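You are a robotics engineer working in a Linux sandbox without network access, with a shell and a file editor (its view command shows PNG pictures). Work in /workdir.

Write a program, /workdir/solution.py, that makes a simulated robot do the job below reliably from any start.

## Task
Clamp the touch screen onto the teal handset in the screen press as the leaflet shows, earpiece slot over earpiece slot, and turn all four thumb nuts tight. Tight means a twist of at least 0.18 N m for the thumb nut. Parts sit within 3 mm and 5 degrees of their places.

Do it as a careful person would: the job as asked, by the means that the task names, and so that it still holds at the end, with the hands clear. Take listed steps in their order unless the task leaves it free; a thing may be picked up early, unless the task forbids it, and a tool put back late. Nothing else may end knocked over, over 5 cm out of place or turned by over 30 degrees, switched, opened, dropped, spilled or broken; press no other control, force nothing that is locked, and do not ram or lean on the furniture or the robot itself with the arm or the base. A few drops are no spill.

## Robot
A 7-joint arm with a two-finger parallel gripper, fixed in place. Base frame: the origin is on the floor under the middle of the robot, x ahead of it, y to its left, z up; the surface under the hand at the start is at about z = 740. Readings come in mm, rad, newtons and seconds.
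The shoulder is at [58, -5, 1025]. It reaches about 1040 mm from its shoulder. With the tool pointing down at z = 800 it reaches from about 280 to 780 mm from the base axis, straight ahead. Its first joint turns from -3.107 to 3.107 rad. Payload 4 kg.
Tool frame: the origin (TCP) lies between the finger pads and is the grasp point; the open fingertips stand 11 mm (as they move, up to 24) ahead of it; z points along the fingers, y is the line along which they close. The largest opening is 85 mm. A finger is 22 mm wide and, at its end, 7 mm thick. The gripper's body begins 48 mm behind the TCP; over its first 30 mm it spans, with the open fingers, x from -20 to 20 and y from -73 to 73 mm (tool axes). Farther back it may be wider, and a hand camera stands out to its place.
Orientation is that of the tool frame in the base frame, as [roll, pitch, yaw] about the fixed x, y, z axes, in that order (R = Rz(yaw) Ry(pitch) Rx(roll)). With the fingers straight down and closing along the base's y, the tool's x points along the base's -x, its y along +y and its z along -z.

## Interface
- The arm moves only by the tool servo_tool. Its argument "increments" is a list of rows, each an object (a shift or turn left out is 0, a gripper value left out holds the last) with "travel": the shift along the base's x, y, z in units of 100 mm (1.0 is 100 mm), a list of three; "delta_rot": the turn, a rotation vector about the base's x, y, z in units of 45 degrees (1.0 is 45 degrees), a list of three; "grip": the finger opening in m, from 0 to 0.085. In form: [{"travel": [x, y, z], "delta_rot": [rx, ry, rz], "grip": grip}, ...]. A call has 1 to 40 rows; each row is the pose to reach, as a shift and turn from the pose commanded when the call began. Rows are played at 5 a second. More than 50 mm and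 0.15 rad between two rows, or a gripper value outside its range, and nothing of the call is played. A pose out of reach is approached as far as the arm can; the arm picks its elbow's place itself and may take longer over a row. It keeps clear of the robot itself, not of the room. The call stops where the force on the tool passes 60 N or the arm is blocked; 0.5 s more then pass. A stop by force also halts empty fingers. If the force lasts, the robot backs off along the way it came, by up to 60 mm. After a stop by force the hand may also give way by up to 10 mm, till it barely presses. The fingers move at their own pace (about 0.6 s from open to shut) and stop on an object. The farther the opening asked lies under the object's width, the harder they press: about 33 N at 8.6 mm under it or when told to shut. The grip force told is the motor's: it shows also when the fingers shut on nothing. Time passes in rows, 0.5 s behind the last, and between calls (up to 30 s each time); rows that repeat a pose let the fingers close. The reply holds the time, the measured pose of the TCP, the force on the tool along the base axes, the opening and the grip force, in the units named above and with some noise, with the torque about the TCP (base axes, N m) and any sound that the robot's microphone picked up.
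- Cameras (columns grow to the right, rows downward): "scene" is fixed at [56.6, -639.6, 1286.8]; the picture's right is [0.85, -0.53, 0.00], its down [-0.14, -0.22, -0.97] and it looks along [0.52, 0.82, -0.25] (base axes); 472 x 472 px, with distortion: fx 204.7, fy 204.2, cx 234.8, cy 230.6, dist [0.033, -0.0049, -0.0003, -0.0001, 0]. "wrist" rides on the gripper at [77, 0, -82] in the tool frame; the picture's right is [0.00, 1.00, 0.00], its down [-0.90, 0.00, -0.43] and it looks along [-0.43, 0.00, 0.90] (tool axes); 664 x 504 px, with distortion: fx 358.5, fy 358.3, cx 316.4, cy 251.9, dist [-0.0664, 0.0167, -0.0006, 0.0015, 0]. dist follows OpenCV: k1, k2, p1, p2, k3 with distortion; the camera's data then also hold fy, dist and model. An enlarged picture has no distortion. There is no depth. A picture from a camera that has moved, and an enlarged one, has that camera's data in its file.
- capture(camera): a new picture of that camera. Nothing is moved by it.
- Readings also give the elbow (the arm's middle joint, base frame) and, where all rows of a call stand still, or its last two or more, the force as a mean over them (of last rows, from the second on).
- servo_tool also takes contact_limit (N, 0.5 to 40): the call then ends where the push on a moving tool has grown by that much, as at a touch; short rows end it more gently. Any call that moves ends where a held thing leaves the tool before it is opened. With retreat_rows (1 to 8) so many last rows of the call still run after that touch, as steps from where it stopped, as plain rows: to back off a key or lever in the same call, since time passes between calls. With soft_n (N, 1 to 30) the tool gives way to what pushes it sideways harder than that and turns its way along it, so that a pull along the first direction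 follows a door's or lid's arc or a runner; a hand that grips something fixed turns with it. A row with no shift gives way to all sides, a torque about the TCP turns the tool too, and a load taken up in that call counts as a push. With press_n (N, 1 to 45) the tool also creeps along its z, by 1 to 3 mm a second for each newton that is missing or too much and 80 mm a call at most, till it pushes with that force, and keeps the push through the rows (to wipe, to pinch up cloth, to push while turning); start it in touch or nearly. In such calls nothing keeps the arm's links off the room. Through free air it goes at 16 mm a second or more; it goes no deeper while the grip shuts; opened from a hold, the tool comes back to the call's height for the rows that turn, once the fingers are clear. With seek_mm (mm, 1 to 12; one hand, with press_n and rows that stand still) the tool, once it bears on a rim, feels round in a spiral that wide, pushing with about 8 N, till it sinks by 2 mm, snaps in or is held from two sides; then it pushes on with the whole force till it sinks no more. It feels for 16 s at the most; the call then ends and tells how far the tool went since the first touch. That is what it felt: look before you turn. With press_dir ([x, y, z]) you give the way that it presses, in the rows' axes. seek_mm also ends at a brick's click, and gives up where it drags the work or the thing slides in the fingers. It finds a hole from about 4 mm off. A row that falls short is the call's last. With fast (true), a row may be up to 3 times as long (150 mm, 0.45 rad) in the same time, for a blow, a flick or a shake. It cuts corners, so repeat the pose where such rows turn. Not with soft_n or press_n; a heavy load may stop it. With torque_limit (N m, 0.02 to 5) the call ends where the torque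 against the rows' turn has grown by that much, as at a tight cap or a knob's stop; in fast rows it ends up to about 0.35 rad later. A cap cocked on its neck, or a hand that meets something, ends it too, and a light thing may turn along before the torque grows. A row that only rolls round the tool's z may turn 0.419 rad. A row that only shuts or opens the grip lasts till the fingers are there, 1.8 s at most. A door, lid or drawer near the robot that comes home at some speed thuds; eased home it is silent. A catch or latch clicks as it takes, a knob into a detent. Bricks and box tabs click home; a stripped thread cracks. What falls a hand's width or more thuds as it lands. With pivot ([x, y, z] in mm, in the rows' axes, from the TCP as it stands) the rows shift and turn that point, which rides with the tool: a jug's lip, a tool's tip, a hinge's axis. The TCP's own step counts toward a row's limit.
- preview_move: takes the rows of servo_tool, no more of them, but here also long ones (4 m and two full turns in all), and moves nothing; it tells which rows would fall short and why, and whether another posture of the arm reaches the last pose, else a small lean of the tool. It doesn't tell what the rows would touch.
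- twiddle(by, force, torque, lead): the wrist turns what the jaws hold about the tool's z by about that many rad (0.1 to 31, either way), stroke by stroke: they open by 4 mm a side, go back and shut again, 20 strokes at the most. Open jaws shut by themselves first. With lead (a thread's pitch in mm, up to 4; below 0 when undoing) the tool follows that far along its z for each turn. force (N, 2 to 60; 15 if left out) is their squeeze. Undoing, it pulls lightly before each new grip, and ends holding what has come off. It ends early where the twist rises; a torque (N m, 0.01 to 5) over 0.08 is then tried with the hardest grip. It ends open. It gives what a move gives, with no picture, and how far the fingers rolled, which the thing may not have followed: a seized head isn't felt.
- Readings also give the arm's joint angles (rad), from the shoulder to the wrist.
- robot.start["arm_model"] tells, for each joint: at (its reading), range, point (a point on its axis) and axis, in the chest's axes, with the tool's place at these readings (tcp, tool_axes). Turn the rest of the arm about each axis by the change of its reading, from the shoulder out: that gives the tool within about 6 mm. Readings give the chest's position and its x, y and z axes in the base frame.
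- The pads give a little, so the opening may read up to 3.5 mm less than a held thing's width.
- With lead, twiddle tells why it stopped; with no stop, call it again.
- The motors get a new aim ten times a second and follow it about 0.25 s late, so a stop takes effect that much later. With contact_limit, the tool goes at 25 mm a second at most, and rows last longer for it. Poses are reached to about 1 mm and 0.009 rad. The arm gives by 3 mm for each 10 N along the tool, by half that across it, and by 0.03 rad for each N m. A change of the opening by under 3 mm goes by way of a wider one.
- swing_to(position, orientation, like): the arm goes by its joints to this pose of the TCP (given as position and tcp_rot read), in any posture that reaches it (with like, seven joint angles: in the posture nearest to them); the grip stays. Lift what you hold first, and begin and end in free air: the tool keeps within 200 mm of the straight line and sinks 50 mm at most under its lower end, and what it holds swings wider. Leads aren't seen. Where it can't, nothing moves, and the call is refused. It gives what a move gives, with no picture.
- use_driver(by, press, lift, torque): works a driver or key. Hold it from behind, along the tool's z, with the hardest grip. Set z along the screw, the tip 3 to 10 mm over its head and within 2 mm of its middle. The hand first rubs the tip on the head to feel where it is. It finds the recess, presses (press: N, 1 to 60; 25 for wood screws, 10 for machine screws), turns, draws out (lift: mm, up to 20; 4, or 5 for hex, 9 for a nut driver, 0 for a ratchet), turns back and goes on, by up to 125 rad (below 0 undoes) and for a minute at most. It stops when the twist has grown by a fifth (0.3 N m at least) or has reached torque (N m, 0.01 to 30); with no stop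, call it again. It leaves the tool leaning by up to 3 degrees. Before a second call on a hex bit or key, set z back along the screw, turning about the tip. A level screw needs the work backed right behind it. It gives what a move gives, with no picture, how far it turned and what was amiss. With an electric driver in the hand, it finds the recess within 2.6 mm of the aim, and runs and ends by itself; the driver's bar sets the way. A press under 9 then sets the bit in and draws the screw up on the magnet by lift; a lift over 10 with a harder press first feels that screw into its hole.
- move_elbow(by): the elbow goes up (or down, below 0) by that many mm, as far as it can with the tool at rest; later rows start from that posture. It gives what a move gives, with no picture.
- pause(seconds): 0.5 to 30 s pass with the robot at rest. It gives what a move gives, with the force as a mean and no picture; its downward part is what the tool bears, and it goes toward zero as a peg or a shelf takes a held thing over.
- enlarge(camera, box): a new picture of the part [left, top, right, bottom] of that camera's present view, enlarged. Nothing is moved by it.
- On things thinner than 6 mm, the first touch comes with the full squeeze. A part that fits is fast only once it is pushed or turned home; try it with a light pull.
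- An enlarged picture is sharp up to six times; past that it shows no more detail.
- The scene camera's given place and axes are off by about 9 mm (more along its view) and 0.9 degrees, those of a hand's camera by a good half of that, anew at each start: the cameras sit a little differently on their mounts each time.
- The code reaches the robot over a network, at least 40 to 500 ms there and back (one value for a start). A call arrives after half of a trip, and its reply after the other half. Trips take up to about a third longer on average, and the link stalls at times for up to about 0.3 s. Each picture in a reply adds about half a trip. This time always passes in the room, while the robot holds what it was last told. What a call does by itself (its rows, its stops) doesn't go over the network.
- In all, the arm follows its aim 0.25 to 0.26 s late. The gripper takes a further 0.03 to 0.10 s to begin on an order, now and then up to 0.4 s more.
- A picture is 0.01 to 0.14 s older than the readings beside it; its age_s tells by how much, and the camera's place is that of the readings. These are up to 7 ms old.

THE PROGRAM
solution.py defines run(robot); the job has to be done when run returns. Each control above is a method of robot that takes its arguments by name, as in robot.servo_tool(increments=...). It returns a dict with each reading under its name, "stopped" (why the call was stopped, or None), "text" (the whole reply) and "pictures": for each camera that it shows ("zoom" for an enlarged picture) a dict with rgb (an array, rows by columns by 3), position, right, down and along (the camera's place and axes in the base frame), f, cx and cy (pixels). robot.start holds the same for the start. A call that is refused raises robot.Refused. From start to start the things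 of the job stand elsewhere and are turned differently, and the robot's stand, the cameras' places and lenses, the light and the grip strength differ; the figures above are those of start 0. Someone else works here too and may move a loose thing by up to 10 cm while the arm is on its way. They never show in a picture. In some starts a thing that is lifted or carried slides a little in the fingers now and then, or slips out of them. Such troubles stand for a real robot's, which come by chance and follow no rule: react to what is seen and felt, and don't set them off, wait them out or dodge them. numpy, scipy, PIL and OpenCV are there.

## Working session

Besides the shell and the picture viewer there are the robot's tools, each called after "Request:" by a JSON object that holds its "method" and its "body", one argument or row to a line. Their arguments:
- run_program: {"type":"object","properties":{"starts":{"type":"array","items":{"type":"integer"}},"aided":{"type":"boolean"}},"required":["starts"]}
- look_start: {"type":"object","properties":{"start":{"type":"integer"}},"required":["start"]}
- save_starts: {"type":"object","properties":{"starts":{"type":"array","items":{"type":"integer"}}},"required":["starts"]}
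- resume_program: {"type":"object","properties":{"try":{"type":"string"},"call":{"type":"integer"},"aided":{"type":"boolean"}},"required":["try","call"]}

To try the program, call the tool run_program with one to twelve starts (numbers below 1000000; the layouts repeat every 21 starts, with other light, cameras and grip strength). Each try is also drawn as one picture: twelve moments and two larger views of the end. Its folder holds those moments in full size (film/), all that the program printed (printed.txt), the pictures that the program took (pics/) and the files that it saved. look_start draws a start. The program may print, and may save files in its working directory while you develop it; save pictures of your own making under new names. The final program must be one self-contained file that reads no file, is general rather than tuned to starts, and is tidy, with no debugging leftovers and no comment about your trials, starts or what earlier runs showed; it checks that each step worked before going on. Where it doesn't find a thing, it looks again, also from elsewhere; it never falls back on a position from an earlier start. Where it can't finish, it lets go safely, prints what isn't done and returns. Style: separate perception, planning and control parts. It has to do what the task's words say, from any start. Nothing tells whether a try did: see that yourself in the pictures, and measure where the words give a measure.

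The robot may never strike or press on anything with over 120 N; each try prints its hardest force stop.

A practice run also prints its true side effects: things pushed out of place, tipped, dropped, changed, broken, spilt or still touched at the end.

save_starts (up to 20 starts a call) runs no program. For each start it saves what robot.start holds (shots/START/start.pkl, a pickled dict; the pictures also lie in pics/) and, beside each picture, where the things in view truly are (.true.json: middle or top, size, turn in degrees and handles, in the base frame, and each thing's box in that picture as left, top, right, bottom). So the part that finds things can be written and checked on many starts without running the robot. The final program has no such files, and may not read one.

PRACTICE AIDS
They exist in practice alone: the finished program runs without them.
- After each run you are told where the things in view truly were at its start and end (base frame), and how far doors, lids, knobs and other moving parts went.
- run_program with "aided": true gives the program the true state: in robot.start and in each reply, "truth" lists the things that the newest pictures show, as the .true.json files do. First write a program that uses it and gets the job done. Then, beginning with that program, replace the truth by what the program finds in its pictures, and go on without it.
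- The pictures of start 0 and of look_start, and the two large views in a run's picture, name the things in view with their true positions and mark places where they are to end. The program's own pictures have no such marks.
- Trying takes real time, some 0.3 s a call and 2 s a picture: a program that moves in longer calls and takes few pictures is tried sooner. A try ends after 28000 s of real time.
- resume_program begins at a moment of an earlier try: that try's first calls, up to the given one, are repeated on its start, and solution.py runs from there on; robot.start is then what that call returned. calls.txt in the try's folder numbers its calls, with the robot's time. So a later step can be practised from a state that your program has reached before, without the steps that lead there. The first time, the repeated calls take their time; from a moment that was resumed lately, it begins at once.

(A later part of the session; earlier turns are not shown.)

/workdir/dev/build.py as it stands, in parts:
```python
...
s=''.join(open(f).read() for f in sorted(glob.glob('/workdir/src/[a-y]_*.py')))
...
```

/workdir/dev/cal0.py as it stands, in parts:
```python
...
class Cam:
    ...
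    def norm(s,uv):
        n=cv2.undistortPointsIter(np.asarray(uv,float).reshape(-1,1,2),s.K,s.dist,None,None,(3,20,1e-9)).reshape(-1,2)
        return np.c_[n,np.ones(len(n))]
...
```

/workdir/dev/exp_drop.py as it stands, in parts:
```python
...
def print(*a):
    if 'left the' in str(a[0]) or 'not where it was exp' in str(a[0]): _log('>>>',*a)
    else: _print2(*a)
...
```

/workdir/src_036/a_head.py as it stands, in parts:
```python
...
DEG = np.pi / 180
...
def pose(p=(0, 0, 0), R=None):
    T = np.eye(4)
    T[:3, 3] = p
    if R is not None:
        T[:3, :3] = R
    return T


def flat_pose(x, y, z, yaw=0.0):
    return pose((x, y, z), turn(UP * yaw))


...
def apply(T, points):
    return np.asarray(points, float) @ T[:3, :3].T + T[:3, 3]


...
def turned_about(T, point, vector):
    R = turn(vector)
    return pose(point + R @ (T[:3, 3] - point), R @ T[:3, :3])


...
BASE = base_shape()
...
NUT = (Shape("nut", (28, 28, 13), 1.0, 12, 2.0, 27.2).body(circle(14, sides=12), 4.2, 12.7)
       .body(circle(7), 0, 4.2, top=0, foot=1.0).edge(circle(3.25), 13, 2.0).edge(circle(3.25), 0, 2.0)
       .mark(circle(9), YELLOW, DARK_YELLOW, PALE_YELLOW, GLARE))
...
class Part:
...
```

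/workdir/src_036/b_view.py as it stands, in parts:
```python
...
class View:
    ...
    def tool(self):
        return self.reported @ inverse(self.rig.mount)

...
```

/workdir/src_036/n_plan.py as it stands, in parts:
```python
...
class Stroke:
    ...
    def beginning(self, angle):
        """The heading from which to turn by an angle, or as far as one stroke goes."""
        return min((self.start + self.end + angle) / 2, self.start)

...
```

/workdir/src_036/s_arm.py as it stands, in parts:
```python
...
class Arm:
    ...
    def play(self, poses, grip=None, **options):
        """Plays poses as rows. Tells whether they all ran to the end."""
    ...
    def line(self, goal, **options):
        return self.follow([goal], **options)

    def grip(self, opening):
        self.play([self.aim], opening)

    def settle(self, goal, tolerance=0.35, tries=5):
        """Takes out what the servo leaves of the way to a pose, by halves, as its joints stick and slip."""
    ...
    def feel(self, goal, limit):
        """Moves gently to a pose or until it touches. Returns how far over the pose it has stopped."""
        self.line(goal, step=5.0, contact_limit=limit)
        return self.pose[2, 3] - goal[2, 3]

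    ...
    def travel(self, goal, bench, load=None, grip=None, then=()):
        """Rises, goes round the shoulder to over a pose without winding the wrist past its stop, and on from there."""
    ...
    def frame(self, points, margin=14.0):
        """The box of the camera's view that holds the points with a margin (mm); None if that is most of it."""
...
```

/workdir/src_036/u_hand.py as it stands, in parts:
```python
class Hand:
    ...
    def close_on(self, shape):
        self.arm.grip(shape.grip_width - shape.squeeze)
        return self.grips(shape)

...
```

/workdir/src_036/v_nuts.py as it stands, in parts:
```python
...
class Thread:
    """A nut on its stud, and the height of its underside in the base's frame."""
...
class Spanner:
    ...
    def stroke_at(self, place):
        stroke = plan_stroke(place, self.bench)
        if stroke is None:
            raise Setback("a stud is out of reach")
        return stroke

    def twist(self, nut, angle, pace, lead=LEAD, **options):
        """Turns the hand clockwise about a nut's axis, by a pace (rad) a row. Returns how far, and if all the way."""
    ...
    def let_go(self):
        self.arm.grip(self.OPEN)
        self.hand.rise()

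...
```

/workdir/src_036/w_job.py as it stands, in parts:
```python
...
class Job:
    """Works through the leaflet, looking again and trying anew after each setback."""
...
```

View /workdir/view/l125.png

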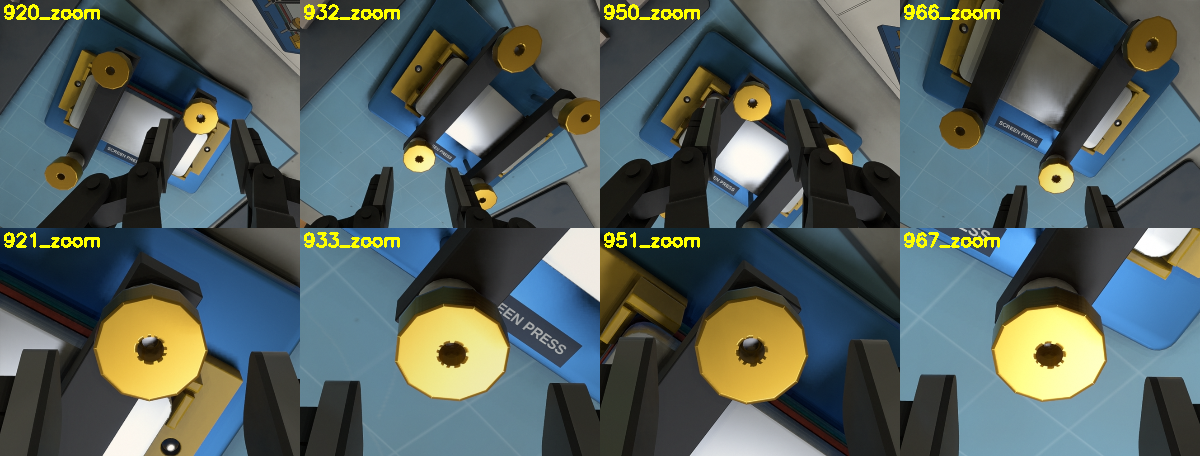

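View /workdir/view/m037.png

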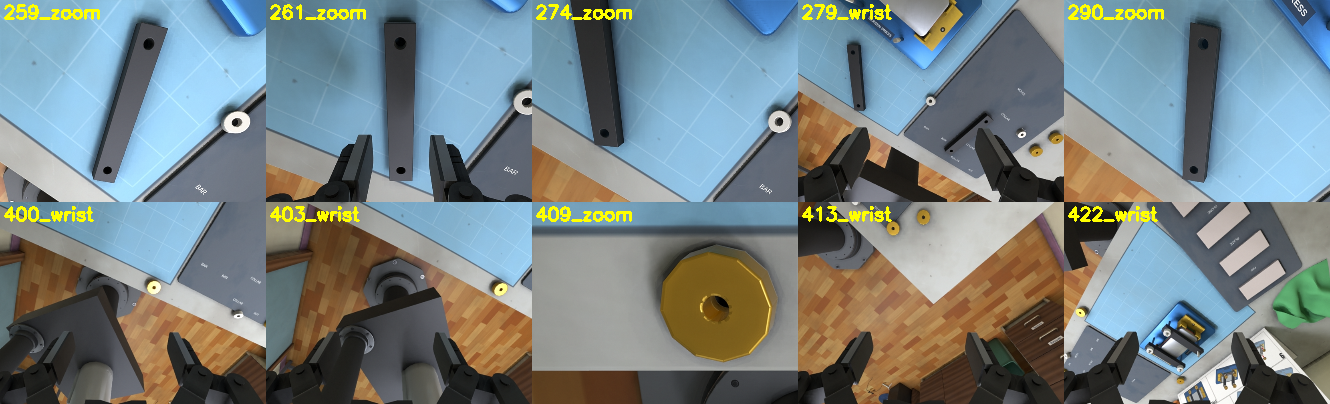

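```bash
cd /workdir; cat dev/exp_tight.py; echo ------; cat dev/exp_probe.py; echo ------; cat dev/resume.py; echo -----; cat dev/build.py; ls runs | tail -40
```

```text
def _work(j):
    L=Lab(j); T=j.threads
    for order in ((0,1,2,3),(0,3,1,2)):
        print('order',order)
        for k in order: L.curve(T[k],(0.08,0.13,0.18,0.24,0.30,0.35),span=14,pace=0.08)
        L.stack()
        for k in order: L.curve(T[k],(0.13,0.24,0.35),span=6,pace=0.08)
        for k in order[::-1]:
            t=T[k]; L.goto(t); print(t.seat.label,'undo',' '.join('%.2f:%s'%(l,L.move(t,-0.25,l,0.05)) for l in (0.1,0.16,0.24)), 'loosened',L.move(t,-L.cum[t.seat.label]))
    L.sp.let_go()
Job.work=_work
------
_work0=Job.work
def _work(j):
    _work0(j); print('job done',[round(float(t.height),2) for t in j.threads])
    L=Lab(j)
    for t in j.threads:
        L.goto(t); u=L.move(t,-0.7,None,0.1)
        print(t.seat.label,u,' '.join('%.2f:%s'%(l,L.move(t,1.3,l,0.06)[:-0 or None].replace('(z81','(')) for l in (0.14,0.21,0.28,0.36,0.45)))
    L.sp.let_go()
Job.work=_work
------
RESUME={'table': 740.1487889804561, 'leaf': ([[0.6568347028669363, -0.650389628420541, 0.3815252342262295, 589.5983003775444], [0.5623986897647694, 0.759600770958454, 0.32667167386936363, 586.6244014725219], [-0.5022707306429219, 0.0, 0.8647104215502994, 817.9194546102774], [0.0, 0.0, 0.0, 1.0]], 250), 'base': [[0.546798973210601, -0.8372638329543363, 0.0003961343754334632, 334.13320158239907], [0.8372638532047345, 0.546799062228778, 0.00016019514667498118, 409.6724106047722], [-0.0003507315075293927, 0.00024407445184708765, 0.9999999087075303, 739.6086962558531], [0.0, 0.0, 0.0, 1.0]], 'loose': [], 'built': [('mould', [[0.9999979069717884, 0.0020450652815994915, -6.131935361767868e-05, -0.47544590059840175], [-0.002045065173687961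, 0.9999979088503553, 1.8222637386951433e-06, -0.2086244392484886], [6.132295203800797e-05, -1.696857850029016e-06, 0.9999999981183161, 16.004509042622544], [0.0, 0.0, 0.0, 1.0]]), ('handset', [[1.0, 0.0, 0.0, 0.0], [0.0, 1.0, 0.0, 0.0], [0.0, 0.0, 1.0, 24.0], [0.0, 0.0, 0.0, 1.0]]), ('screen', [[1.0, 0.0, 0.0, 0.0], [0.0, 1.0, 0.0, 0.0], [0.0, 0.0, 1.0, 31.0], [0.0, 0.0, 0.0, 1.0]]), ('pad', [[1.0, 0.0, 0.0, 0.0], [0.0, 1.0, 0.0, 0.0], [0.0, 0.0, 1.0, 34.0], [0.0, 0.0, 0.0, 1.0]]), ('plate', [[1.0, 0.0, 0.0, 0.0], [0.0, 1.0, 0.0, 0.0], [0.0, 0.0, 1.0, 40.0], [0.0, 0.0, 0.0, 1.0]]), ('bar', [[2.220446049250313e-16, -1.0, 0.0, 38.0], [1.0, 2.220446049250313e-16, 0.0, 0.0], [0.0, 0.0, 1.0, 50.0], [0.0, 0.0, 0.0, 1.0]]), ('bar', [[2.220446049250313e-16, -1.0, 0.0, -38.0], [1.0, 2.220446049250313e-16, 0.0, 0.0], [0.0, 0.0, 1.0, 50.0], [0.0, 0.0, 0.0, 1.0]]), ('collar', [[1.0, 0.0, 0.0, 38.0], [0.0, 1.0, 0.0, 52.0], [0.0, 0.0, 1.0, 62.0], [0.0, 0.0, 0.0, 1.0]]), ('collar', [[1.0, 0.0, 0.0, -38.0], [0.0, 1.0, 0.0, -52.0], [0.0, 0.0, 1.0, 62.0], [0.0, 0.0, 0.0, 1.0]]), ('collar', [[1.0, 0.0, 0.0, -38.0], [0.0, 1.0, 0.0, 52.0], [0.0, 0.0, 1.0, 62.0], [0.0, 0.0, 0.0, 1.0]]), ('collar', [[1.0, 0.0, 0.0, 38.0], [0.0, 1.0, 0.0, -52.0], [0.0, 0.0, 1.0, 62.0], [0.0, 0.0, 0.0, 1.0]]), ('nut', [[1.0, 0.0, 0.0, 38.0], [0.0, 1.0, 0.0, 52.0], [0.0, 0.0, 1.0, 71.0], [0.0, 0.0, 0.0, 1.0]]), ('nut', [[1.0, 0.0, 0.0, -38.0], [0.0, 1.0, 0.0, -52.0], [0.0, 0.0, 1.0, 71.0], [0.0, 0.0, 0.0, 1.0]]), ('nut', [[1.0, 0.0, 0.0, -38.0], [0.0, 1.0, 0.0, 52.0], [0.0, 0.0, 1.0, 71.0], [0.0, 0.0, 0.0, 1.0]]), ('nut', [[1.0, 0.0, 0.0, 38.0], [0.0, 1.0, 0.0, -52.0], [0.0, 0.0, 1.0, 71.0], [0.0, 0.0, 0.0, 1.0]])], 'plan': [[58.6, 537.8, 0.0], [29.0, 505.2, 0.0], [27.8, 503.3, 0.0], [27.3, 501.2, 0.0], [27.4, 499.0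, 0.0], [28.2, 497.0, 0.0], [29.5, 495.3, 0.0], [703.4, 66.2, 0.0], [708.0, 71.8, 0.0], [236.0, 722.2, 0.0], [234.2, 723.4, 0.0], [232.1, 724.0, 0.0], [229.9, 723.9, 0.0], [227.8, 723.1, 0.0], [226.1, 721.8, 0.0], [653.0, 16.7, 0.0], [654.6, 16.3, 0.0], [656.1, 16.1, 0.0], [657.7, 16.3, 0.0], [659.2, 16.6, 0.0], [660.6, 17.3, 0.0], [661.9, 18.2, 0.0], [663.1, 19.3, 0.0], [770.1, 254.6, 0.0], [645.7, 420.5, 0.0], [645.2, 421.0, 0.0], [591.9, 465.3, 0.0], [354.6, 131.9, 0.0], [361.4, 129.2, 0.0], [58.6, 537.8, 2000.0], [29.0, 505.2, 2000.0], [27.8, 503.3, 2000.0], [27.3, 501.2, 2000.0], [27.4, 499.0, 2000.0], [28.2, 497.0, 2000.0], [29.5, 495.3, 2000.0], [703.4, 66.2, 2000.0], [708.0, 71.8, 2000.0], [236.0, 722.2, 2000.0], [234.2, 723.4, 2000.0], [232.1, 724.0, 2000.0], [229.9, 723.9, 2000.0], [227.8, 723.1, 2000.0], [226.1, 721.8, 2000.0], [653.0, 16.7, 2000.0], [654.6, 16.3, 2000.0], [656.1, 16.1, 2000.0], [657.7, 16.3, 2000.0], [659.2, 16.6, 2000.0], [660.6, 17.3, 2000.0], [661.9, 18.2, 2000.0], [663.1, 19.3, 2000.0], [770.1, 254.6, 2000.0], [645.7, 420.5, 2000.0], [645.2, 421.0, 2000.0], [591.9, 465.3, 2000.0], [354.6, 131.9, 2000.0], [361.4, 129.2, 2000.0]], 'todo': 0, 'threads': [float(71.09895355597719), float(71.09960927145247), float(71.09923748098169), float(71.10003321561753)], 'mount': [[-0.0004944001137407233, -0.9027768497751851, -0.43010895721725584, 76.71529610737461], [0.9999997184853192, -0.00020356018281620706, -0.0007222136362542054, -0.020756613111838525], [0.0005644446934404719, -0.43010919319777413, 0.9027766962704266, -81.75167152079972], [0.0, 0.0, 0.0, 1.0]], 'corr': [[0.9999021742381557, 0.006710311122333545, 0.01227247645954721, -0.030116641382653225], [-0.0066210297637383205, 0.9999514264482882, -0.007301144355591467, -6.60580768658504], [-0.012320873291952361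, 0.007219173683669106, 0.9998980346078536, 6.6159620782257225], [0.0, 0.0, 0.0, 1.0]], 'over': {'position': [265.2, 306.7, 1131.1], 'right': [0.0002, 1.0, 0.0023], 'down': [0.9032, -0.0012, 0.4292], 'along': [0.4292, 0.002, -0.9032], 'f': 358.5, 'cx': 316.4, 'cy': 251.9, 'fy': 358.3, 'dist': [-0.0664, 0.0167, -0.0006, 0.0015, 0.0]}, 'call': 847}
-----
import glob,sys
s=''.join(open(f).read() for f in sorted(glob.glob('/workdir/src/[a-y]_*.py')))
for f in sys.argv[1:]: s+='\n\n'+open(f).read()
open('/workdir/solution.py','w').write(s); compile(s,'solution.py','exec'); print(len(s.splitlines()),'lines')
028_start59
029_start59
030_start59
031_start59
032_start59
033_start47
033_start65
033_start67
033_start69
033_start70
033_start71
033_start72
034_start65
034_start69
034_start72
034_start73
034_start74
034_start75
034_start76
035_start69
035_start73
035_start77
035_start78
035_start79
035_start80
035_start81
036_start106
036_start108
036_start111
036_start115
036_start117
036_start120
036_start20
037_start105
037_start107
037_start109
037_start113
037_start119
037_start122
037_start125
```

```bash
cd /workdir; cat src/s_arm.py; sed -n 1,140p src/t_scout.py
```

```text
# ======================================================================================
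# Control
# ======================================================================================

class Failure(Exception):
    """The job can't be finished."""


class Setback(Failure):
    """A step has gone wrong in a way that another try may mend."""


class Arm:
    """Moves the robot by poses, and takes its pictures."""

    STIFFNESS = np.array([4.5, 4.5, 2.2])  # N per mm

    def __init__(self, robot):
        self.robot, self.state = robot, robot.start
        self.overview = robot.start["pictures"]["wrist"]
        self.bias = pose()
        self.aim = self.pose
        self.rig = Rig(inverse(self.pose) @ reported_camera(self.overview))

    @property
    def reading(self):
        return pose(self.state["position"], Rotation.from_euler("xyz", self.state["tcp_rot"]).as_matrix())

    @property
    def pose(self):
        """The tool's pose in agreement with the last picture."""
        return self.reading @ self.bias

    @property
    def opening(self):
        return float(np.clip(self.state["width"], 0, 85))

    @property
    def force(self):
        return np.array(self.state.get("mean force", self.state["ft_force"]), float)

    def call(self, name, **arguments):
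        """Runs one of the robot's own motions, after which it holds the pose that it has come to."""
        try:
            self.state = getattr(self.robot, name)(**arguments)
        except self.robot.Refused as refusal:
            raise Setback(f"the robot refused a motion ({refusal})") from refusal
        self.aim = self.pose

    def play(self, poses, grip=None, **options):
        """Plays poses as rows. Tells whether they all ran to the end."""
        rows = [{"travel": ((T[:3, 3] - self.aim[:3, 3]) / 100).tolist(),
                 "delta_rot": (turn_vector(T[:3, :3] @ self.aim[:3, :3].T) / (np.pi / 4)).tolist()} for T in poses]
        if grip is not None:
            for row in rows:
                row["grip"] = float(np.clip(grip, 0, 85)) / 1000
        self.call("servo_tool", increments=rows, **options)
        whole = not self.state["stopped"]
        if whole and "press_n" not in options and not any("out of reach" in key for key in self.state):
            self.aim = poses[-1].copy()
        return whole

    def follow(self, poses, step=42.0, twist=0.135, **options):
        """Goes through poses in rows of at most a step (mm) and a twist (rad). Tells whether it got to the end."""
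        rows, last = [], self.aim
        for T in poses:
            distance, angle = gap(last, T)
            count = int(np.ceil(max(distance / step, angle / twist) - 0.02))
            rows += [between(last, T, k / count) for k in range(1, count + 1)]
            last = rows[-1] if rows else last
        rows.append(poses[-1])
        return all(self.play(rows[k:k + 36], **options) for k in range(0, len(rows), 36))

    def line(self, goal, **options):
        return self.follow([goal], **options)

    def grip(self, opening):
        self.play([self.aim], opening)

    def settle(self, goal, tolerance=0.35, tries=5):
        """Takes out what the servo leaves of the way to a pose, by halves, as its joints stick and slip."""
        for _ in range(tries):
            distance, angle = gap(self.pose, goal)
            if np.linalg.norm((self.pose - goal)[:3, 3] * (1, 1, 0.4)) < tolerance and angle < 0.012:
                break
            self.aim = self.pose
            self.line(between(self.aim, goal, 0.5 if distance < 2.5 else 1.0))
        self.aim = goal.copy() if gap(self.pose, goal)[0] < 2 else self.pose

    def feel(self, goal, limit):
        """Moves gently to a pose or until it touches. Returns how far over the pose it has stopped."""
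        self.line(goal, step=5.0, contact_limit=limit)
        return self.pose[2, 3] - goal[2, 3]

    def lower(self, goal, limit, enough):
        """Feels down until it is near enough over a pose, going on after touches that pass. Tells if it got there."""
        short = self.pose[2, 3] - goal[2, 3]
        for growth in (0, 2, 4, 4):
            last, short = short, self.feel(goal, limit + growth)
            if short < enough or (growth and last - short < 0.7):
                break
        return short < enough

    def bear(self, push, way):
        """Shifts the tool until it is pushed up so hard (N) and hardly sideways. Tells if it kept within a way (mm)."""
        start = self.pose[2, 3]
        for _ in range(6):
            excess = self.force - UP * push
            if np.linalg.norm(excess) < 2.3 or abs(self.pose[2, 3] - start) > way:
                break
            self.line(shifted(self.aim, excess / self.STIFFNESS))
        self.aim = self.pose
        return abs(self.pose[2, 3] - start) <= way

    def travel(self, goal, bench, load=None, grip=None, then=()):
        """Rises, goes round the shoulder to over a pose without winding the wrist past its stop, and on from there."""
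        outline = hand_corners(self.opening if grip is None else grip)
        if load is not None:
            outline = np.vstack([outline, load.corners])
        start, wrist = to_polar(self.aim), self.state["joint angles"][6]
        if abs(start[3]) > 2.4 and start[3] * wrist < 0:
            start[3] += 2 * np.pi * np.sign(wrist)
        poses = [aloft(T, outline, bench) for T in path(start, to_polar(goal))]
        if not self.follow(poses + list(then), grip=grip):
            raise Setback(f"the arm was stopped on its way ({self.state['stopped']})")
        if gap(self.pose, self.aim)[0] > 3:
            self.play([self.aim] * 3)
        self.raise_elbow()

    def raise_elbow(self):
        sag = SHOULDER[2] + UPPER_ARM * np.cos(joint_angles(self.pose)[1]) - self.state["elbow"][2]
        if sag > 15:
            self.call("move_elbow", by=float(sag + 5))

    def unfold(self):
        """Brings an arm that starts in another posture into the one with the elbow up and ahead."""
        joints, (azimuth, _, _, yaw, *_) = self.state["joint angles"], to_polar(self.pose)
        if joints[1] < 0 or abs(joints[2]) > 1.6:
            goal = from_polar(azimuth, 450, 1050, 110 * DEG)
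            self.line(from_polar(azimuth, 450, 1050, yaw))
            self.line(goal)
            self.call("swing_to", position=goal[:3, 3].tolist(), like=joint_angles(goal).tolist(),
                      orientation=Rotation.from_matrix(goal[:3, :3]).as_euler("xyz").tolist())

    def look(self, points=None):
        """A picture of the hand camera at rest, enlarged to the points if any are given."""
        for _ in range(3):
            box = None if points is None else self.frame(points)
            reply = self.robot.capture(camera="wrist") if box is None else self.robot.enlarge(camera="wrist", box=box)
            view = View(reply["pictures"]["wrist" if box is None else "zoom"], self.opening, self.rig)
            if gap(view.tool, self.reading)[0] < 1.4 + 2 / (1 + self.rig.samples):
                self.rig.note(inverse(self.reading) @ view.reported)
                self.bias = inverse(self.reading) @ view.tool
                break
            self.play([self.aim] * 2)
        self.aim = self.pose
        return view

    def frame(self, points, margin=14.0):
        """The box of the camera's view that holds the points with a margin (mm); None if that is most of it."""
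        view = View(self.overview, self.opening, self.rig)
        view.reported = self.pose @ self.rig.mount
        pixels = np.clip(view.project(points), 0, view.size)
        depth = max(apply(inverse(view.camera), points)[:, 2].mean(), 60)
        share = max(((np.ptp(pixels, axis=0) + 2 * margin * view.focal / depth) / view.size).max(), 1 / 6)
        if share > 0.9:
            return None
        half = share * view.size / 2
        middle = np.clip((pixels.min(axis=0) + pixels.max(axis=0)) / 2, half, view.size - half)
        return [int(round(c)) for c in (*(middle - half), *(middle + half))]


class Scout:
    """Carries the camera about to find and measure things, and keeps what is known of the bench up to date."""

    AREA = (-250, -450), (980, 980)

    def __init__(self, arm, bench):
        self.arm, self.bench = arm, bench
        self.base_in_doubt = False

    def views_from(self, poses, points=None):
        views = []
        for T in poses:
            self.arm.travel(T, self.bench, grip=85)
            views.append(self.arm.look(points))
        return views

    def survey(self, wanted):
        """Calibrates the camera on the whole table, and finds the table's height, the leaflet and the parts."""
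        bench, rig = self.bench, self.arm.rig
        rounds = [self.views_from(poses) for poses in survey_poses(rig.mount, bench.table)]
        views = sum(rounds, [])
        points = calibrate(views, rig, bench.table)
        if len(points) < 300:
            raise Setback("the pictures show too little of the table")
        bench.table = table_height(points, bench.table)
        bench.leaflet = find_leaflet(rounds[1], bench.table)
        self.take_stock(wanted, views)
        if len(bench.loose) < 4:
            raise Setback("hardly any part is in sight")
        bench.floor_plan = Solid.prism(np.vstack([part.corners[:, :2] for part in bench.loose]), 0, 2000)

    def take_stock(self, wanted, views):
        self.bench.mosaic = Mosaic(views, *self.AREA, self.bench.table + 15)
        self.bench.loose = []
        self.bench.loose = self.bench.recognise(wanted, [self.bench.mosaic], views)

    def search_about(self, shape, point):
        """What looks like a part of this shape round a point, on the table and on top of the press."""
        bench = self.bench
        poses = viewpoints(point, self.arm.rig.mount, bench.table + 190, [(50, -80), (50, 80), (-60, 80), (-60, -80)])
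        views = self.views_from(poses)
        on_press = bench.base is not None and np.linalg.norm(bench.base.middle[:2] - point[:2]) < 300
        mosaics = [Mosaic(views, point[:2] - 230, point[:2] + 230, bench.table + height)
                   for height in ((15, 30, 45, 60, 75) if on_press else (15,))]
        return bench.recognise({shape: 4}, mosaics, views)

    def search_all(self, shape, wanted, shift):
        """Takes stock anew, from places a shift further round the shoulder. Returns what looks like this shape."""
        bench = self.bench
        over, out, near, _ = survey_poses(self.arm.rig.mount, bench.table)
        views = self.views_from([turned_about(T, SHOULDER, UP * shift) for T in over + out + near])
        self.take_stock({**wanted, shape: wanted[shape] + 3}, views)
        found = [part for part in bench.loose if part.shape is shape]
        bench.loose = [part for part in bench.loose if part.shape is not shape]
        return found

    def suspects(self, shape, wanted):
        """Where a loose part of this shape may be: where one was seen, then round there, then anywhere."""
        bench = self.bench
        for part in [part for part in bench.loose if part.shape is shape]:
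            bench.loose.remove(part)
            yield part
            print(f"The {shape.name} is not where it was expected; looking for it.")
            yield from self.search_about(shape, part.middle)
        for shift in (-9, 3, -14, -4):
            yield from self.search_all(shape, wanted, shift * DEG)
            if bench.base is not None:
                yield from self.search_about(shape, bench.base.middle)

    def inspect(self, part):
        """A sighting of a part from two near places."""
        height = max(self.bench.table + (180 if part.shape is BASE else 125), part.middle[2] + 85)
        poses = viewpoints(part.middle, self.arm.rig.mount, height, [(0, -60), (0, 60)])
        poses.sort(key=lambda T: gap(T, self.arm.aim)[0])
        return examine(part, self.views_from(poses, part.corners), self.bench.around(part))

    def locate(self, shape, wanted):
        """A loose part of this shape, measured from near."""
        for part in self.suspects(shape, wanted):
            sighting = self.inspect(part)
            known = [other for other in self.bench.parts if other.shape is shape]
            if (sighting.sure and sighting.support > (0.5 if shape.round else 0.42)
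                    and self.bench.has_room(sighting.part)
                    and not any(coincide(sighting.part, other) for other in known)):
                self.bench.loose.insert(0, sighting.part)
                return sighting.part
        raise Failure(f"the {shape.name} can't be found")

    def locate_base(self, wanted):
        bench = self.bench
        if bench.base is not None:
            bench.loose.insert(0, bench.base)
            bench.base = None
        bench.base, self.base_in_doubt = self.locate(BASE, {**wanted, BASE: 1}), False
        bench.loose.remove(bench.base)

    def track_press(self, load=None):
        """Measures the base and the mould anew from where the camera is."""
        bench = self.bench
        view = self.arm.look(bench.base.corners)
        extra = [] if load is None else [Part(load.shape, view.tool @ load.T)]
        slide, riders = (4, 4, 0.05, 0.0005, 0.0005, 0.05), bench.press[1:] + extra
        base = fit(BASE, bench.base.T, [view], 2.0, slide, riders)
        if base.support < 0.5:
            moved = fit(BASE, bench.base.T, [view], 7.0, slide, riders)
            base = moved if moved.support > base.support + 0.04 else base
        if base.support < 0.32:
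            raise Setback("the press is not where it was")
        bench.base.T = base.T
        if 0 < len(bench.built) < 5:
            _, mould, *layers = bench.press
            play = (0.5, 0.5, 0.05, 0.0005, 0.0005, 0.006)
            found = fit(MOULD, mould.T, [view], 1.2, play, [bench.base] + layers + extra)
            if found.support > 0.42:
                bench.built[0].T = inverse(base.T) @ found.T

    def sight_on_stud(self, T):
        """A sighting, from where the camera is, of a nut on its stud at about this pose."""
        view = self.arm.look(apply(T, NUT.corners))
        others = [part for part in self.bench.press if part.shape is not NUT or gap(part.T, T)[0] > 20]
        return surest(sight(NUT, T @ flat_pose(0, 0, z, yaw), [view], others, 2.0, slack=(0.3, 0.3, 3, 0.01, 0.01, 0.3))
                      for z in (0, -2.5, 2.5) for yaw in (0, np.pi / 12))

    def sight_in_seat(self, shape, T):
        """A sighting, from where the camera is, of a part that was let go of in the press at this pose."""
        if shape is NUT:
            return self.sight_on_stud(T)
        view = self.arm.look(apply(T, shape.corners))
        return sight(shape, T, [view], self.bench.press, 2.0, slack=(3, 3, 3, 0.03, 0.03, 0.05))

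    def place_of(self, seat):
        """Where a seat is now. The layers go by the mould, which has some play on its pins."""
        bench = self.bench
        if seat.shape in (HANDSET, SCREEN, PAD, PLATE):
            mould = nearest_equal(MOULD, bench.built[0].T, pose())
            return bench.base.T @ flat_pose(*mould[:2, 3], 0, yaw_of(mould)) @ seat.T
        return bench.base.T @ seat.T
```

```bash
cd /workdir; cat dev/exp_lib.py; for r in 032_start59 031_start59 030_start59; do echo == $r; tail -8 runs/$r/printed.txt | cut -c1-400; done; tail -3 runs/037_start125/calls.txt runs/037_start113/calls.txt runs/037_start119/calls.txt; grep -n "def plan_stroke" -B42 -A28 src/n_plan.py
```

```text
class Lab:
    def __init__(s,j):
        s.j,s.arm,s.sp,s.bench=j,j.arm,j.spanner,j.bench; s.cum={}; s.last={}; s.at=None
        s.h0={t.seat.label:t.height for t in j.threads}
    def truth(s):
        T=_J['truth']; return T if isinstance(T,list) else T.get('things',T)
    def entry(s,t):
        nut=t.pose(s.bench); s.arm.look(apply(nut,NUT.corners))
        c=[x for x in s.truth() if 'nut' in x['name'] and np.linalg.norm(np.array(x['centre'][:2])-nut[:2,3])<12]
        return c[0] if c else None
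    def note(s,t,hand):
        e=s.entry(t); k=t.seat.label
        if e is None: return 'none'
        y=e['yaw']*DEG
        if k in s.last: s.cum[k]+=hand+wrap(s.last[k]-y-hand)
        else: s.cum[k]=0.0
        s.last[k]=y; t.height=s.h0[k]-s.cum[k]*LEAD
        return '%.2f(z%.0f)'%(s.cum[k],e['centre'][2])
    def goto(s,t):
        if s.at is t: return
        if s.at is not None: s.sp.let_go()
        s.stroke=s.sp.stroke_at(t.pose(s.bench)); h=s.stroke.beginning(0.1)
        s.arm.travel(s.stroke.tool(t.pose(s.bench),h),s.bench,grip=38); s.j.scout.track_press(); s.note(t,0)
        s.arm.feel(s.stroke.tool(t.pose(s.bench),h),6); s.at=t
    def move(s,t,angle,limit=None,pace=0.13):
        s.goto(t); arm,sp,st=s.arm,s.sp,s.stroke; left=abs(angle); sg=np.sign(angle); r=''
        while left>0.05:
            nut=t.pose(s.bench); arm.grip(38); h=st.heading(nut,arm.aim)
            room=h-st.end if sg>0 else st.start-h
            if room<min(left,1.0):
                h2=st.start if sg>0 else st.end; sp.twist(nut,h-h2,0.4 if st.pitch==0 else 0.13,lead=0); h=h2; room=st.start-st.end
            arm.settle(st.tool(nut,h),tolerance=0.6,tries=3); s.j.hand.close_on(NUT)
            a,whole=sp.twist(nut,sg*min(left,room),pace,**({} if limit is None else dict(torque_limit=limit)))
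            left-=abs(a); r=s.note(t,a)
            if not whole: return r+'S'
        return r
    def curve(s,t,limits,span=8.0,sg=1,pace=0.05):
        print(t.seat.label,'up' if sg>0 else 'undo',' '.join('%.2f:%s'%(l,s.move(t,sg*span,l,pace)) for l in limits))
    def stack(s):
        if s.at is not None: s.sp.let_go(); s.at=None
        s.j.scout.inspect(s.bench.base)
        print(' '.join('%s%s/t%s'%(x['name'].split()[-1][:4],x['foot_top_z'],x['tilt']) for x in s.truth() if 'board' not in x['name']).replace('.0',''))
== 032_start59
2224 nut 4 up 0.13:3.65(z817)S 0.24:3.63(z817)S 0.35:3.63(z817)S
2242 nut 2 up 0.13:6.42(z816)S 0.24:6.42(z816)S 0.35:6.44(z816)S
2263 nut 3 up 0.13:3.82(z817)S 0.24:3.87(z817)S 0.35:3.89(z817)S
2298 nut 3 undo 0.10:3.65(z817) 0.16:3.40(z817) 0.24:3.14(z817) loosened 0.17(z817)
2350 nut 2 undo 0.10:6.39(z816)S 0.16:6.37(z816)S 0.24:6.13(z816) loosened 0.17(z817)
2396 nut 4 undo 0.10:3.63(z817)S 0.16:3.39(z817) 0.24:3.12(z817) loosened 0.17(z817)
2442 nut 1 undo 0.10:6.09(z816)S 0.16:5.85(z816) 0.24:5.60(z816) loosened 0.02(z817)
2450 Not done: tightening the nuts.
== 031_start59
1688 Not done: tightening the nuts.
== 030_start59
1809 nut 2 pace 0.4 0.35:0.00(z817)S 0.40:0.00(z817)S 0.45:0.02(z817) 0.50:0.02(z817)
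1866 nut 1 pace 0.03 0.35:-0.00(z816)S 0.40:0.02(z816)S 0.45:0.02(z816)S 0.50:0.02(z816)S 0.56:0.02(z816) 0.63:0.02(z816)
1892 nut 1 pace 0.08 0.35:0.02(z816)S 0.40:0.02(z816)S 0.45:0.02(z816)S 0.50:0.02(z816) 0.56:0.02(z816)
1921 nut 1 pace 0.2 0.35:-0.00(z816)S 0.40:0.02(z816)S 0.45:0.02(z816) 0.50:0.02(z816)
1949 nut 1 pace 0.4 0.35:0.02(z816)S 0.40:0.02(z816)S 0.45:0.02(z816) 0.50:0.02(z816)
2026 nut 3 up 0.30:0.02(z816)S 0.35:0.28(z816)S 0.40:0.35(z816)S 0.45:0.73(z816) 0.50:0.72(z816) 0.56:0.72(z816) 0.63:0.72(z816)
2101 nut 4 up 0.30:0.19(z816)S 0.35:0.19(z816)S 0.40:0.19(z816) 0.45:0.19(z816)S 0.50:0.19(z816) 0.56:0.19(z816) 0.63:0.19(z816)
2109 Not done: tightening the nuts.
247-    """The tool pose that sets the shut fingertips on a part, and a shift that draws it into the open; or None.
248-
249-    A part that stands on edge is drawn so that it topples with its top up. Shifts already tried come last.
250-    """
251-    tops, upward = bench.tops(but=part), np.abs(part.T[2, :3])
252-    top, others = part.middle + UP * np.min(part.shape.size / 2 / (upward + 1e-6)), KDTree(tops[:, :2])
253-
254-    def cost(shift):
255-        room = min(others.query((part.skin + shift / 2)[:, :2])[0].min(), 15)
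256-        topple = (upward[2] < 0.6) * (shift @ part.T[:3, 2])
257-        repeats = sum(np.linalg.norm(shift - earlier) < 20 for earlier in tried)
258-        return abs(bearing(top + shift)[1] - 540) / 40 - room / 4 + topple / 6 + 2 * repeats
259-
260-    shifts = at_height(circle(30, sides=12), 0)
261-    shifts = sorted(shifts[bench.floor_plan.distance(top + shifts) < max(bench.floor_plan.distance(top), 0)], key=cost)
262-    for tool in pressing_poses(top):
263-        if np.isfinite(crowding(tool, 0, tops, bench, 0.8)):
264-            for shift in shifts:
265-                if all(np.isfinite(crowding(shifted(tool, k * shift), 0, tops, bench, 0.8)) for k in (0.3, 0.6, 1)):
266-                    return tool, shift
267-    return None
268-
269-
270-@dataclass
271-class Stroke:
272-    """How the hand turns a nut: its lean, and the headings (in the seat's frame) that it turns from and to."""
273-    pitch: float
274-    start: float
275-    end: float
276-
277-    def tool(self, nut, heading):
278-        return nut @ hand_pose(NUT, np.zeros(3), 0, heading, self.pitch)
279-
280-    def beginning(self, angle):
281-        """The heading from which to turn by an angle, or as far as one stroke goes."""
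282-        return min((self.start + self.end + angle) / 2, self.start)
283-
284-    def heading(self, nut, tool):
285-        middle = (self.start + self.end) / 2
286-        return middle + wrap(yaw_of(inverse(nut) @ tool) - middle)
287-
288-
289:def plan_stroke(seat, bench):
290-    """The longest clockwise stroke at a seat with the least lean; None if the seat is out of reach."""
291-    headings = bearing(seat[:3, 3])[0] - yaw_of(seat) + np.linspace(2.05, -2.05, 83)
292-    for pitch in -np.radians([0, 6, 11, 16, 21, 27]):
293-        tools = [Stroke(pitch, 0, 0).tool(seat, heading) for heading in headings]
294-        free = [np.isfinite(strain(T, REACH - 10)) and bench.intrusion(apply(T, hand_corners(40))) < -6 for T in tools]
295-        run = max((list(group) for good, group in itertools.groupby(range(len(free)), free.__getitem__) if good),
296-                  key=len, default=[0])
297-        if headings[run[0]] - headings[run[-1]] > 1.9:
298-            return Stroke(pitch, headings[run[0]], headings[run[-1]])
299-    return Nonetail: option used in invalid context -- 3
```

```bash
cd /workdir; cp solution.py /workdir/dev/final_solution.py.bak
grep -n "def close_on" -A16 src/u_hand.py; grep -n "def rise" -A14 src/u_hand.py; grep -n "def leaflet_steps" -A22 src/*.py | cut -c1-170; for s in 113 125 119; do tail -n 1 runs/037_start$s/calls.txt; done; grep -n "^class Bench" -A28 src/e_know.py
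```

```text
14:    def close_on(self, shape):
15-        self.arm.grip(shape.grip_width - shape.squeeze)
16-        return self.grips(shape)
17-
18-    def check_load(self):
19-        """Notes a part that has left the fingers as lying somewhere under the hand."""
20-        if self.load is not None and not self.grips(self.load.shape):
21-            shape, T, self.load = self.load.shape, self.arm.pose @ self.load.T, None
22-            self.bench.loose.insert(0, Part(shape, flat_pose(*T[:2, 3], self.bench.table, yaw_of(T))))
23-            raise Setback(f"the {shape.name} has left the fingers")
24-
25-    def carry(self, goal):
26-        try:
27-            self.arm.travel(goal, self.bench, self.load)
28-        finally:
29-            self.check_load()
30-
93:    def rise(self):
94-        self.arm.travel(self.arm.aim, self.bench)
95-
96-    def park(self, target=None):
97-        """Sets the load down on a free part of the table."""
98-        arm, bench, shape = self.arm, self.bench, self.load.shape
99-        if target is None:
100-            places = parking_places(self.load, bench) + equal_poses(shape, self.origin)
101-            target = best_target(shape, self.load.T, places, bench.tops(), bench)[1]
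102-        target = self.origin if target is None else target
103-        tool = shifted(target @ inverse(self.load.T), UP * release_height(shape, self.load.T, target))
104-        self.carry(tool)
105-        arm.line(shifted(tool, UP * 35))
106-        arm.feel(shifted(tool, -UP * 5), 4)
107-        part = self.leave()
src/n_plan.py:12:def leaflet_steps():
src/n_plan.py-13-    """The seats in the order of the leaflet."""
src/n_plan.py-14-    seats = [Seat(MOULD, pose(UP * 16), 24, "the mould on its pins")]
src/n_plan.py-15-    seats += [Seat(shape, pose(UP * z), 44, f"the {shape.name} in the mould")
src/n_plan.py-16-              for shape, z in ((HANDSET, 24), (SCREEN, 31), (PAD, 34), (PLATE, 40))]
src/n_plan.py-17-    seats += [Seat(BAR, flat_pose(x, 0, 50, np.pi / 2), STUD_TOP, f"clamp bar {k}") for k, x in ((1, 38), (2, -38))]
src/n_plan.py-18-    return seats + [Seat(shape, flat_pose(x, y, z), STUD_TOP, f"{shape.name} {k}")
src/n_plan.py-19-                    for shape, z in ((COLLAR, 62), (NUT, 71)) for k, (x, y) in enumerate(STUDS, 1)]
src/n_plan.py-20-
src/n_plan.py-21-
src/n_plan.py-22-def equal_poses(shape, T):
src/n_plan.py-23-    """The poses that look the same as this one."""
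src/n_plan.py-24-    count = 24 if shape.round else shape.symmetry
src/n_plan.py-25-    return [spun(T, 2 * np.pi * k / count) for k in range(count)]
src/n_plan.py-26-
src/n_plan.py-27-
src/n_plan.py-28-def nearest_equal(shape, place, T):
src/n_plan.py-29-    """Of the poses in which a part fills a place, the one nearest to a pose."""
src/n_plan.py-30-    if shape.round:
src/n_plan.py-31-        return pose(place[:3, 3], turn(swing(T[:3, 2], place[:3, 2])) @ T[:3, :3])
src/n_plan.py-32-    return min(equal_poses(shape, place), key=lambda equal: gap(equal, T)[1])
src/n_plan.py-33-
src/n_plan.py-34-
922 1674.3 s servo_tool
918 1761.9 s servo_tool
908 1636.3 s servo_tool
134:class Bench:
135-    """What is known of the workplace."""
136-    table: float
137-    leaflet: Leaflet = None
138-    mosaic: Mosaic = None
139-    base: Part = None
140-    loose: list = field(default_factory=list)
141-    built: list = field(default_factory=list)  # parts in the press, with poses in the base's frame
142-    bumps: list = field(default_factory=list)  # points at which the fingertips met something unseen
143-    floor_plan: Solid = None  # the part of the table that is known to be there
144-
145-    @property
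146-    def press(self):
147-        if self.base is None:
148-            return []
149-        return [self.base] + [Part(part.shape, self.base.T @ part.T) for part in self.built]
150-
151-    @property
152-    def parts(self):
153-        return self.press + self.loose
154-
155-    def around(self, part):
156-        """The things that may hide some of a part; a base carries what is built on it."""
157-        if part.shape is BASE:
158-            return neighbours(part, self.loose) + [Part(rider.shape, part.T @ rider.T) for rider in self.built]
159-        return neighbours(part, self.parts)
160-
161-    def tops(self, but=None):
162-        """Points on the tops of all that is in the hand's way."""
```

```bash
cd /workdir; cat > dev/exp_gauge.py <<'E'
class _Proxy:
    def __init__(s, robot, start): s._r, s.start = robot, start
    def __getattr__(s, k): return getattr(s._r, k)

def _things(reply):
    T = reply['truth']
    return T if isinstance(T, list) else T.get('things', T)

def run(robot):
    rep = robot.capture(camera='wrist')
    j = Job(_Proxy(robot, {**robot.start, 'pictures': rep['pictures']}))
    arm, bench, sp = j.arm, j.bench, j.spanner
    b = [x for x in _things(rep) + _things(robot.capture(camera='scene')) if x['name'] == 'press base'][0]
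    bench.base = Part(BASE, flat_pose(*b['centre'][:2], 739.8, b['yaw'] * DEG))
    bench.built = [Part(s.shape, s.T) for s in j.todo]
    def true_nut(nut):
        r = robot.enlarge(camera='wrist', box=arm.frame(apply(nut, NUT.corners)))
        c = [x for x in _things(r) if 'nut' in x['name'] and np.linalg.norm(np.array(x['centre'][:2]) - nut[:2, 3]) < 12]
        return (c[0]['yaw'], c[0]['centre'][2]) if c else None
    for seat in j.todo[-4:]:
        nut = Thread(seat, 71.0).pose(bench); st = sp.stroke_at(nut); h = st.beginning(0.4)
        arm.travel(st.tool(nut, h), bench, grip=38)
        y0 = true_nut(nut)
        arm.feel(st.tool(nut, h), 6); arm.settle(st.tool(nut, h), tolerance=0.6, tries=3)
        arm.play([arm.aim] * 3); zero = np.array(arm.state['torque'], float)
        j.hand.close_on(NUT)
        seen, start = [], arm.aim.copy()
        for k in range(1, 16):
            T = turned_about(start, nut[:3, 3], -nut[:3, 2] * 0.012 * k)
            arm.play([T] * 2)
            seen.append(float(arm.state['torque'][2] - zero[2]))
            if abs(seen[-1]) > 0.26: break
        sp.let_go()
        arm.travel(st.tool(nut, h), bench, grip=38)
        print(seat.label, 'true yaw,z before', y0, 'after', true_nut(nut), 'torque', np.round(seen, 2).tolist())
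E
python3 dev/build.py dev/exp_gauge.py
```

```text
2159 lines
```

Request:
{"method": "resume_program", "body": {
  "try": "037_start113",
  "call": 922,
  "aided": true
}}

```text
start 113: the program ran to its end; ended at 1777 s after 82 calls; force stops 0; side effects: none; picture: runs/038_start113/film.png
truly, at the start (base frame, mm): press base middle [441.0, 418.0, 779.0], turned -129.0 degrees; alignment mould middle [671.0, 377.0, 758.0], turned 125.0 degrees; glued teal handset middle [154.0, 616.0, 756.0], turned -41.0 degrees; touch screen middle [100.0, 554.0, 754.0], turned -41.0 degrees; silicone pad middle [263.0, 742.0, 756.0], turned -41.0 degrees; pressure plate middle [208.0, 679.0, 758.0], turned -41.0 degrees; clamp bar middle [467.0, 290.0, 751.0], turned -45.0 degrees; clamp bar middle [467.0, 202.0, 751.0], turned 116.0 degrees; nylon collar middle [660.0, 250.0, 749.0], turned -111.0 degrees; nylon collar middle [591.0, 197.0, 749.0], turned -91.0 degrees; nylon collar middle [200.0, 398.0, 744.0], turned 74.0 degrees; nylon collar middle [547.0, 257.0, 749.0], turned 168.0 degrees; thumb nut middle [350.0, 307.0, 746.0], turned 102.0 degrees; thumb nut middle [672.0, 18.0, 746.0], turned 179.0 degrees; thumb nut middle [810.0, 234.0, 746.0], turned -35.0 degrees; thumb nut middle [666.0, 167.0, 749.0], turned -45.0 degrees
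truly, at the end (base frame, mm): press base middle [439.0, 417.0, 779.0], turned -130.0 degrees; alignment mould middle [440.0, 417.0, 770.0], turned -130.0 degrees; glued teal handset middle [440.0, 417.0, 767.0], turned -130.0 degrees; touch screen middle [439.0, 417.0, 772.0], turned -130.0 degrees; silicone pad middle [440.0, 417.0, 776.0], turned 50.0 degrees; pressure plate middle [440.0, 417.0, 784.0], turned -130.0 degrees; clamp bar middle [463.0, 446.0, 795.0], turned -130.0 degrees; clamp bar middle [415.0, 388.0, 795.0], turned 50.0 degrees; nylon collar middle [503.0, 412.0, 805.0], turned -86.0 degrees; nylon collar middle [376.0, 421.0, 805.0], turned 61.0 degrees; nylon collar middle [455.0, 355.0, 805.0], turned -175.0 degrees; thumb nut middle [424.0, 479.0, 816.0], turned -121.0 degrees; thumb nut middle [375.0, 421.0, 816.0], turned -24.0 degrees; thumb nut middle [503.0, 412.0, 816.0], turned 71.0 degrees; thumb nut middle [454.0, 354.0, 816.0], turned 126.0 degrees; clamp parts board middle [562.0, 251.0, 742.0], turned -45.0 degrees
nut 1 true yaw,z before (126.0, 816.0) after (126.0, 816.0) torque [0.44]
nut 2 true yaw,z before (-121.0, 816.0) after (-121.0, 816.0) torque [0.04, 0.18, 0.22, 0.18, 0.22, 0.19, 0.22, 0.21, 0.18, 0.18, 0.12, 0.16, 0.07, 0.14, 0.13]
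nut 3 true yaw,z before (71.0, 816.0) after (71.0, 816.0) torque [-0.01, -0.07, -0.07, -0.05, -0.07, 0.14, 0.09, 0.17, 0.17, 0.25, 0.3]
nut 4 true yaw,z before (-24.0, 816.0) after (-24.0, 816.0) torque [0.17, 0.19, 0.19, 0.14, 0.17, 0.14, 0.11, 0.1, 0.07, 0.1, 0.06, 0.07, 0.09, 0.1, 0.05]
```

```bash
cd /workdir; md5sum solution.py dev/final_solution.py.bak runs/037_start113/solution.py; cp dev/final_solution.py.bak solution.py; md5sum solution.py; diff -r src src_036 && echo "src unchanged"; cat runs/038_start113/printed.txt
```

```text
61804d016bcb1392c5aa87e1f18aa303  solution.py
82080871097cfca22d4a057cd7873544  dev/final_solution.py.bak
82080871097cfca22d4a057cd7873544  runs/037_start113/solution.py
82080871097cfca22d4a057cd7873544  solution.py
src unchanged
nut 1 true yaw,z before (126.0, 816.0) after (126.0, 816.0) torque [0.44]
nut 2 true yaw,z before (-121.0, 816.0) after (-121.0, 816.0) torque [0.04, 0.18, 0.22, 0.18, 0.22, 0.19, 0.22, 0.21, 0.18, 0.18, 0.12, 0.16, 0.07, 0.14, 0.13]
nut 3 true yaw,z before (71.0, 816.0) after (71.0, 816.0) torque [-0.01, -0.07, -0.07, -0.05, -0.07, 0.14, 0.09, 0.17, 0.17, 0.25, 0.3]
nut 4 true yaw,z before (-24.0, 816.0) after (-24.0, 816.0) torque [0.17, 0.19, 0.19, 0.14, 0.17, 0.14, 0.11, 0.1, 0.07, 0.1, 0.06, 0.07, 0.09, 0.1, 0.05]
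```

```bash
cd /workdir; python3 - <<'E'
s=open('dev/exp_gauge.py').read()
head=s[:s.index("    for seat in j.todo[-4:]:")]
open('dev/exp_gauge2.py','w').write(head+'''    for seat in j.todo[-4:]:
        nut = Thread(seat, 71.0).pose(bench); st = sp.stroke_at(nut); h = st.beginning(0.9)
        arm.travel(st.tool(nut, h), bench, grip=38)
        out = [f"{seat.label}: true yaw {true_nut(nut)}"]
        arm.feel(st.tool(nut, h), 6)
        for limit in (0.20, 0.25, 0.30, 0.35):
            arm.grip(38); arm.line(st.tool(nut, h)); arm.settle(st.tool(nut, h), tolerance=0.6, tries=3)
            j.hand.close_on(NUT)
            a, whole = sp.twist(nut, 0.9, 0.08, torque_limit=limit)
            tz = arm.state['torque'][2]
            out.append(f"limit {limit}: {'ran through' if whole else 'stopped'} hand {a:.2f} rad, reads {tz:.2f}, yaw {true_nut(nut)}")
        sp.let_go()
        print(' | '.join(out))
''')
E
python3 dev/build.py dev/exp_gauge2.py
```

```text
2156 lines
```

Request:
{"method": "resume_program", "body": {
  "try": "037_start113",
  "call": 922,
  "aided": true
}}

```text
start 113: the program ran to its end; ended at 1813 s after 113 calls; force stops 0; side effects: none; picture: runs/039_start113/film.png
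truly, at the start (base frame, mm): press base middle [441.0, 418.0, 779.0], turned -129.0 degrees; alignment mould middle [671.0, 377.0, 758.0], turned 125.0 degrees; glued teal handset middle [154.0, 616.0, 756.0], turned -41.0 degrees; touch screen middle [100.0, 554.0, 754.0], turned -41.0 degrees; silicone pad middle [263.0, 742.0, 756.0], turned -41.0 degrees; pressure plate middle [208.0, 679.0, 758.0], turned -41.0 degrees; clamp bar middle [467.0, 290.0, 751.0], turned -45.0 degrees; clamp bar middle [467.0, 202.0, 751.0], turned 116.0 degrees; nylon collar middle [660.0, 250.0, 749.0], turned -111.0 degrees; nylon collar middle [591.0, 197.0, 749.0], turned -91.0 degrees; nylon collar middle [200.0, 398.0, 744.0], turned 74.0 degrees; nylon collar middle [547.0, 257.0, 749.0], turned 168.0 degrees; thumb nut middle [350.0, 307.0, 746.0], turned 102.0 degrees; thumb nut middle [672.0, 18.0, 746.0], turned 179.0 degrees; thumb nut middle [810.0, 234.0, 746.0], turned -35.0 degrees; thumb nut middle [666.0, 167.0, 749.0], turned -45.0 degrees
truly, at the end (base frame, mm): press base middle [439.0, 417.0, 779.0], turned -130.0 degrees; alignment mould middle [439.0, 417.0, 770.0], turned -130.0 degrees; glued teal handset middle [440.0, 417.0, 767.0], turned -130.0 degrees; touch screen middle [439.0, 417.0, 772.0], turned -130.0 degrees; silicone pad middle [440.0, 417.0, 776.0], turned 50.0 degrees; pressure plate middle [440.0, 417.0, 784.0], turned -130.0 degrees; clamp bar middle [463.0, 446.0, 795.0], turned -130.0 degrees; clamp bar middle [415.0, 388.0, 795.0], turned 50.0 degrees; nylon collar middle [503.0, 412.0, 805.0], turned -86.0 degrees; nylon collar middle [375.0, 421.0, 805.0], turned 61.0 degrees; nylon collar middle [455.0, 355.0, 805.0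], turned -175.0 degrees; thumb nut middle [423.0, 479.0, 816.0], turned -121.0 degrees; thumb nut middle [375.0, 421.0, 816.0], turned -23.0 degrees; thumb nut middle [503.0, 413.0, 816.0], turned 71.0 degrees; thumb nut middle [454.0, 354.0, 816.0], turned 126.0 degrees; clamp parts board middle [562.0, 251.0, 742.0], turned -45.0 degrees
nut 1: true yaw (126.0, 816.0) | limit 0.2: stopped hand 0.16 rad, reads -0.01, yaw (127.0, 816.0) | limit 0.25: stopped hand 0.17 rad, reads 0.01, yaw (126.0, 816.0) | limit 0.3: stopped hand 0.17 rad, reads 0.02, yaw (126.0, 816.0) | limit 0.35: stopped hand 0.18 rad, reads 0.05, yaw (126.0, 816.0)
nut 2: true yaw (-121.0, 816.0) | limit 0.2: stopped hand 0.02 rad, reads 0.16, yaw (-121.0, 816.0) | limit 0.25: stopped hand -0.00 rad, reads 0.11, yaw (-121.0, 816.0) | limit 0.3: stopped hand 0.01 rad, reads 0.08, yaw (-121.0, 816.0) | limit 0.35: ran through hand 0.89 rad, reads 0.29, yaw (-121.0, 816.0)
nut 3: true yaw (71.0, 816.0) | limit 0.2: stopped hand 0.37 rad, reads -0.11, yaw (71.0, 816.0) | limit 0.25: stopped hand 0.37 rad, reads 0.04, yaw (71.0, 816.0) | limit 0.3: stopped hand 0.38 rad, reads 0.13, yaw (71.0, 816.0) | limit 0.35: stopped hand 0.38 rad, reads 0.14, yaw (71.0, 816.0)
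nut 4: true yaw (-23.0, 816.0) | limit 0.2: stopped hand 0.02 rad, reads -0.09, yaw (-23.0, 816.0) | limit 0.25: stopped hand 0.03 rad, reads 0.02, yaw (-23.0, 816.0) | limit 0.3: stopped hand 0.01 rad, reads 0.01, yaw (-23.0, 816.0) | limit 0.35: stopped hand 0.63 rad, reads -0.01, yaw (-23.0, 816.0)
```

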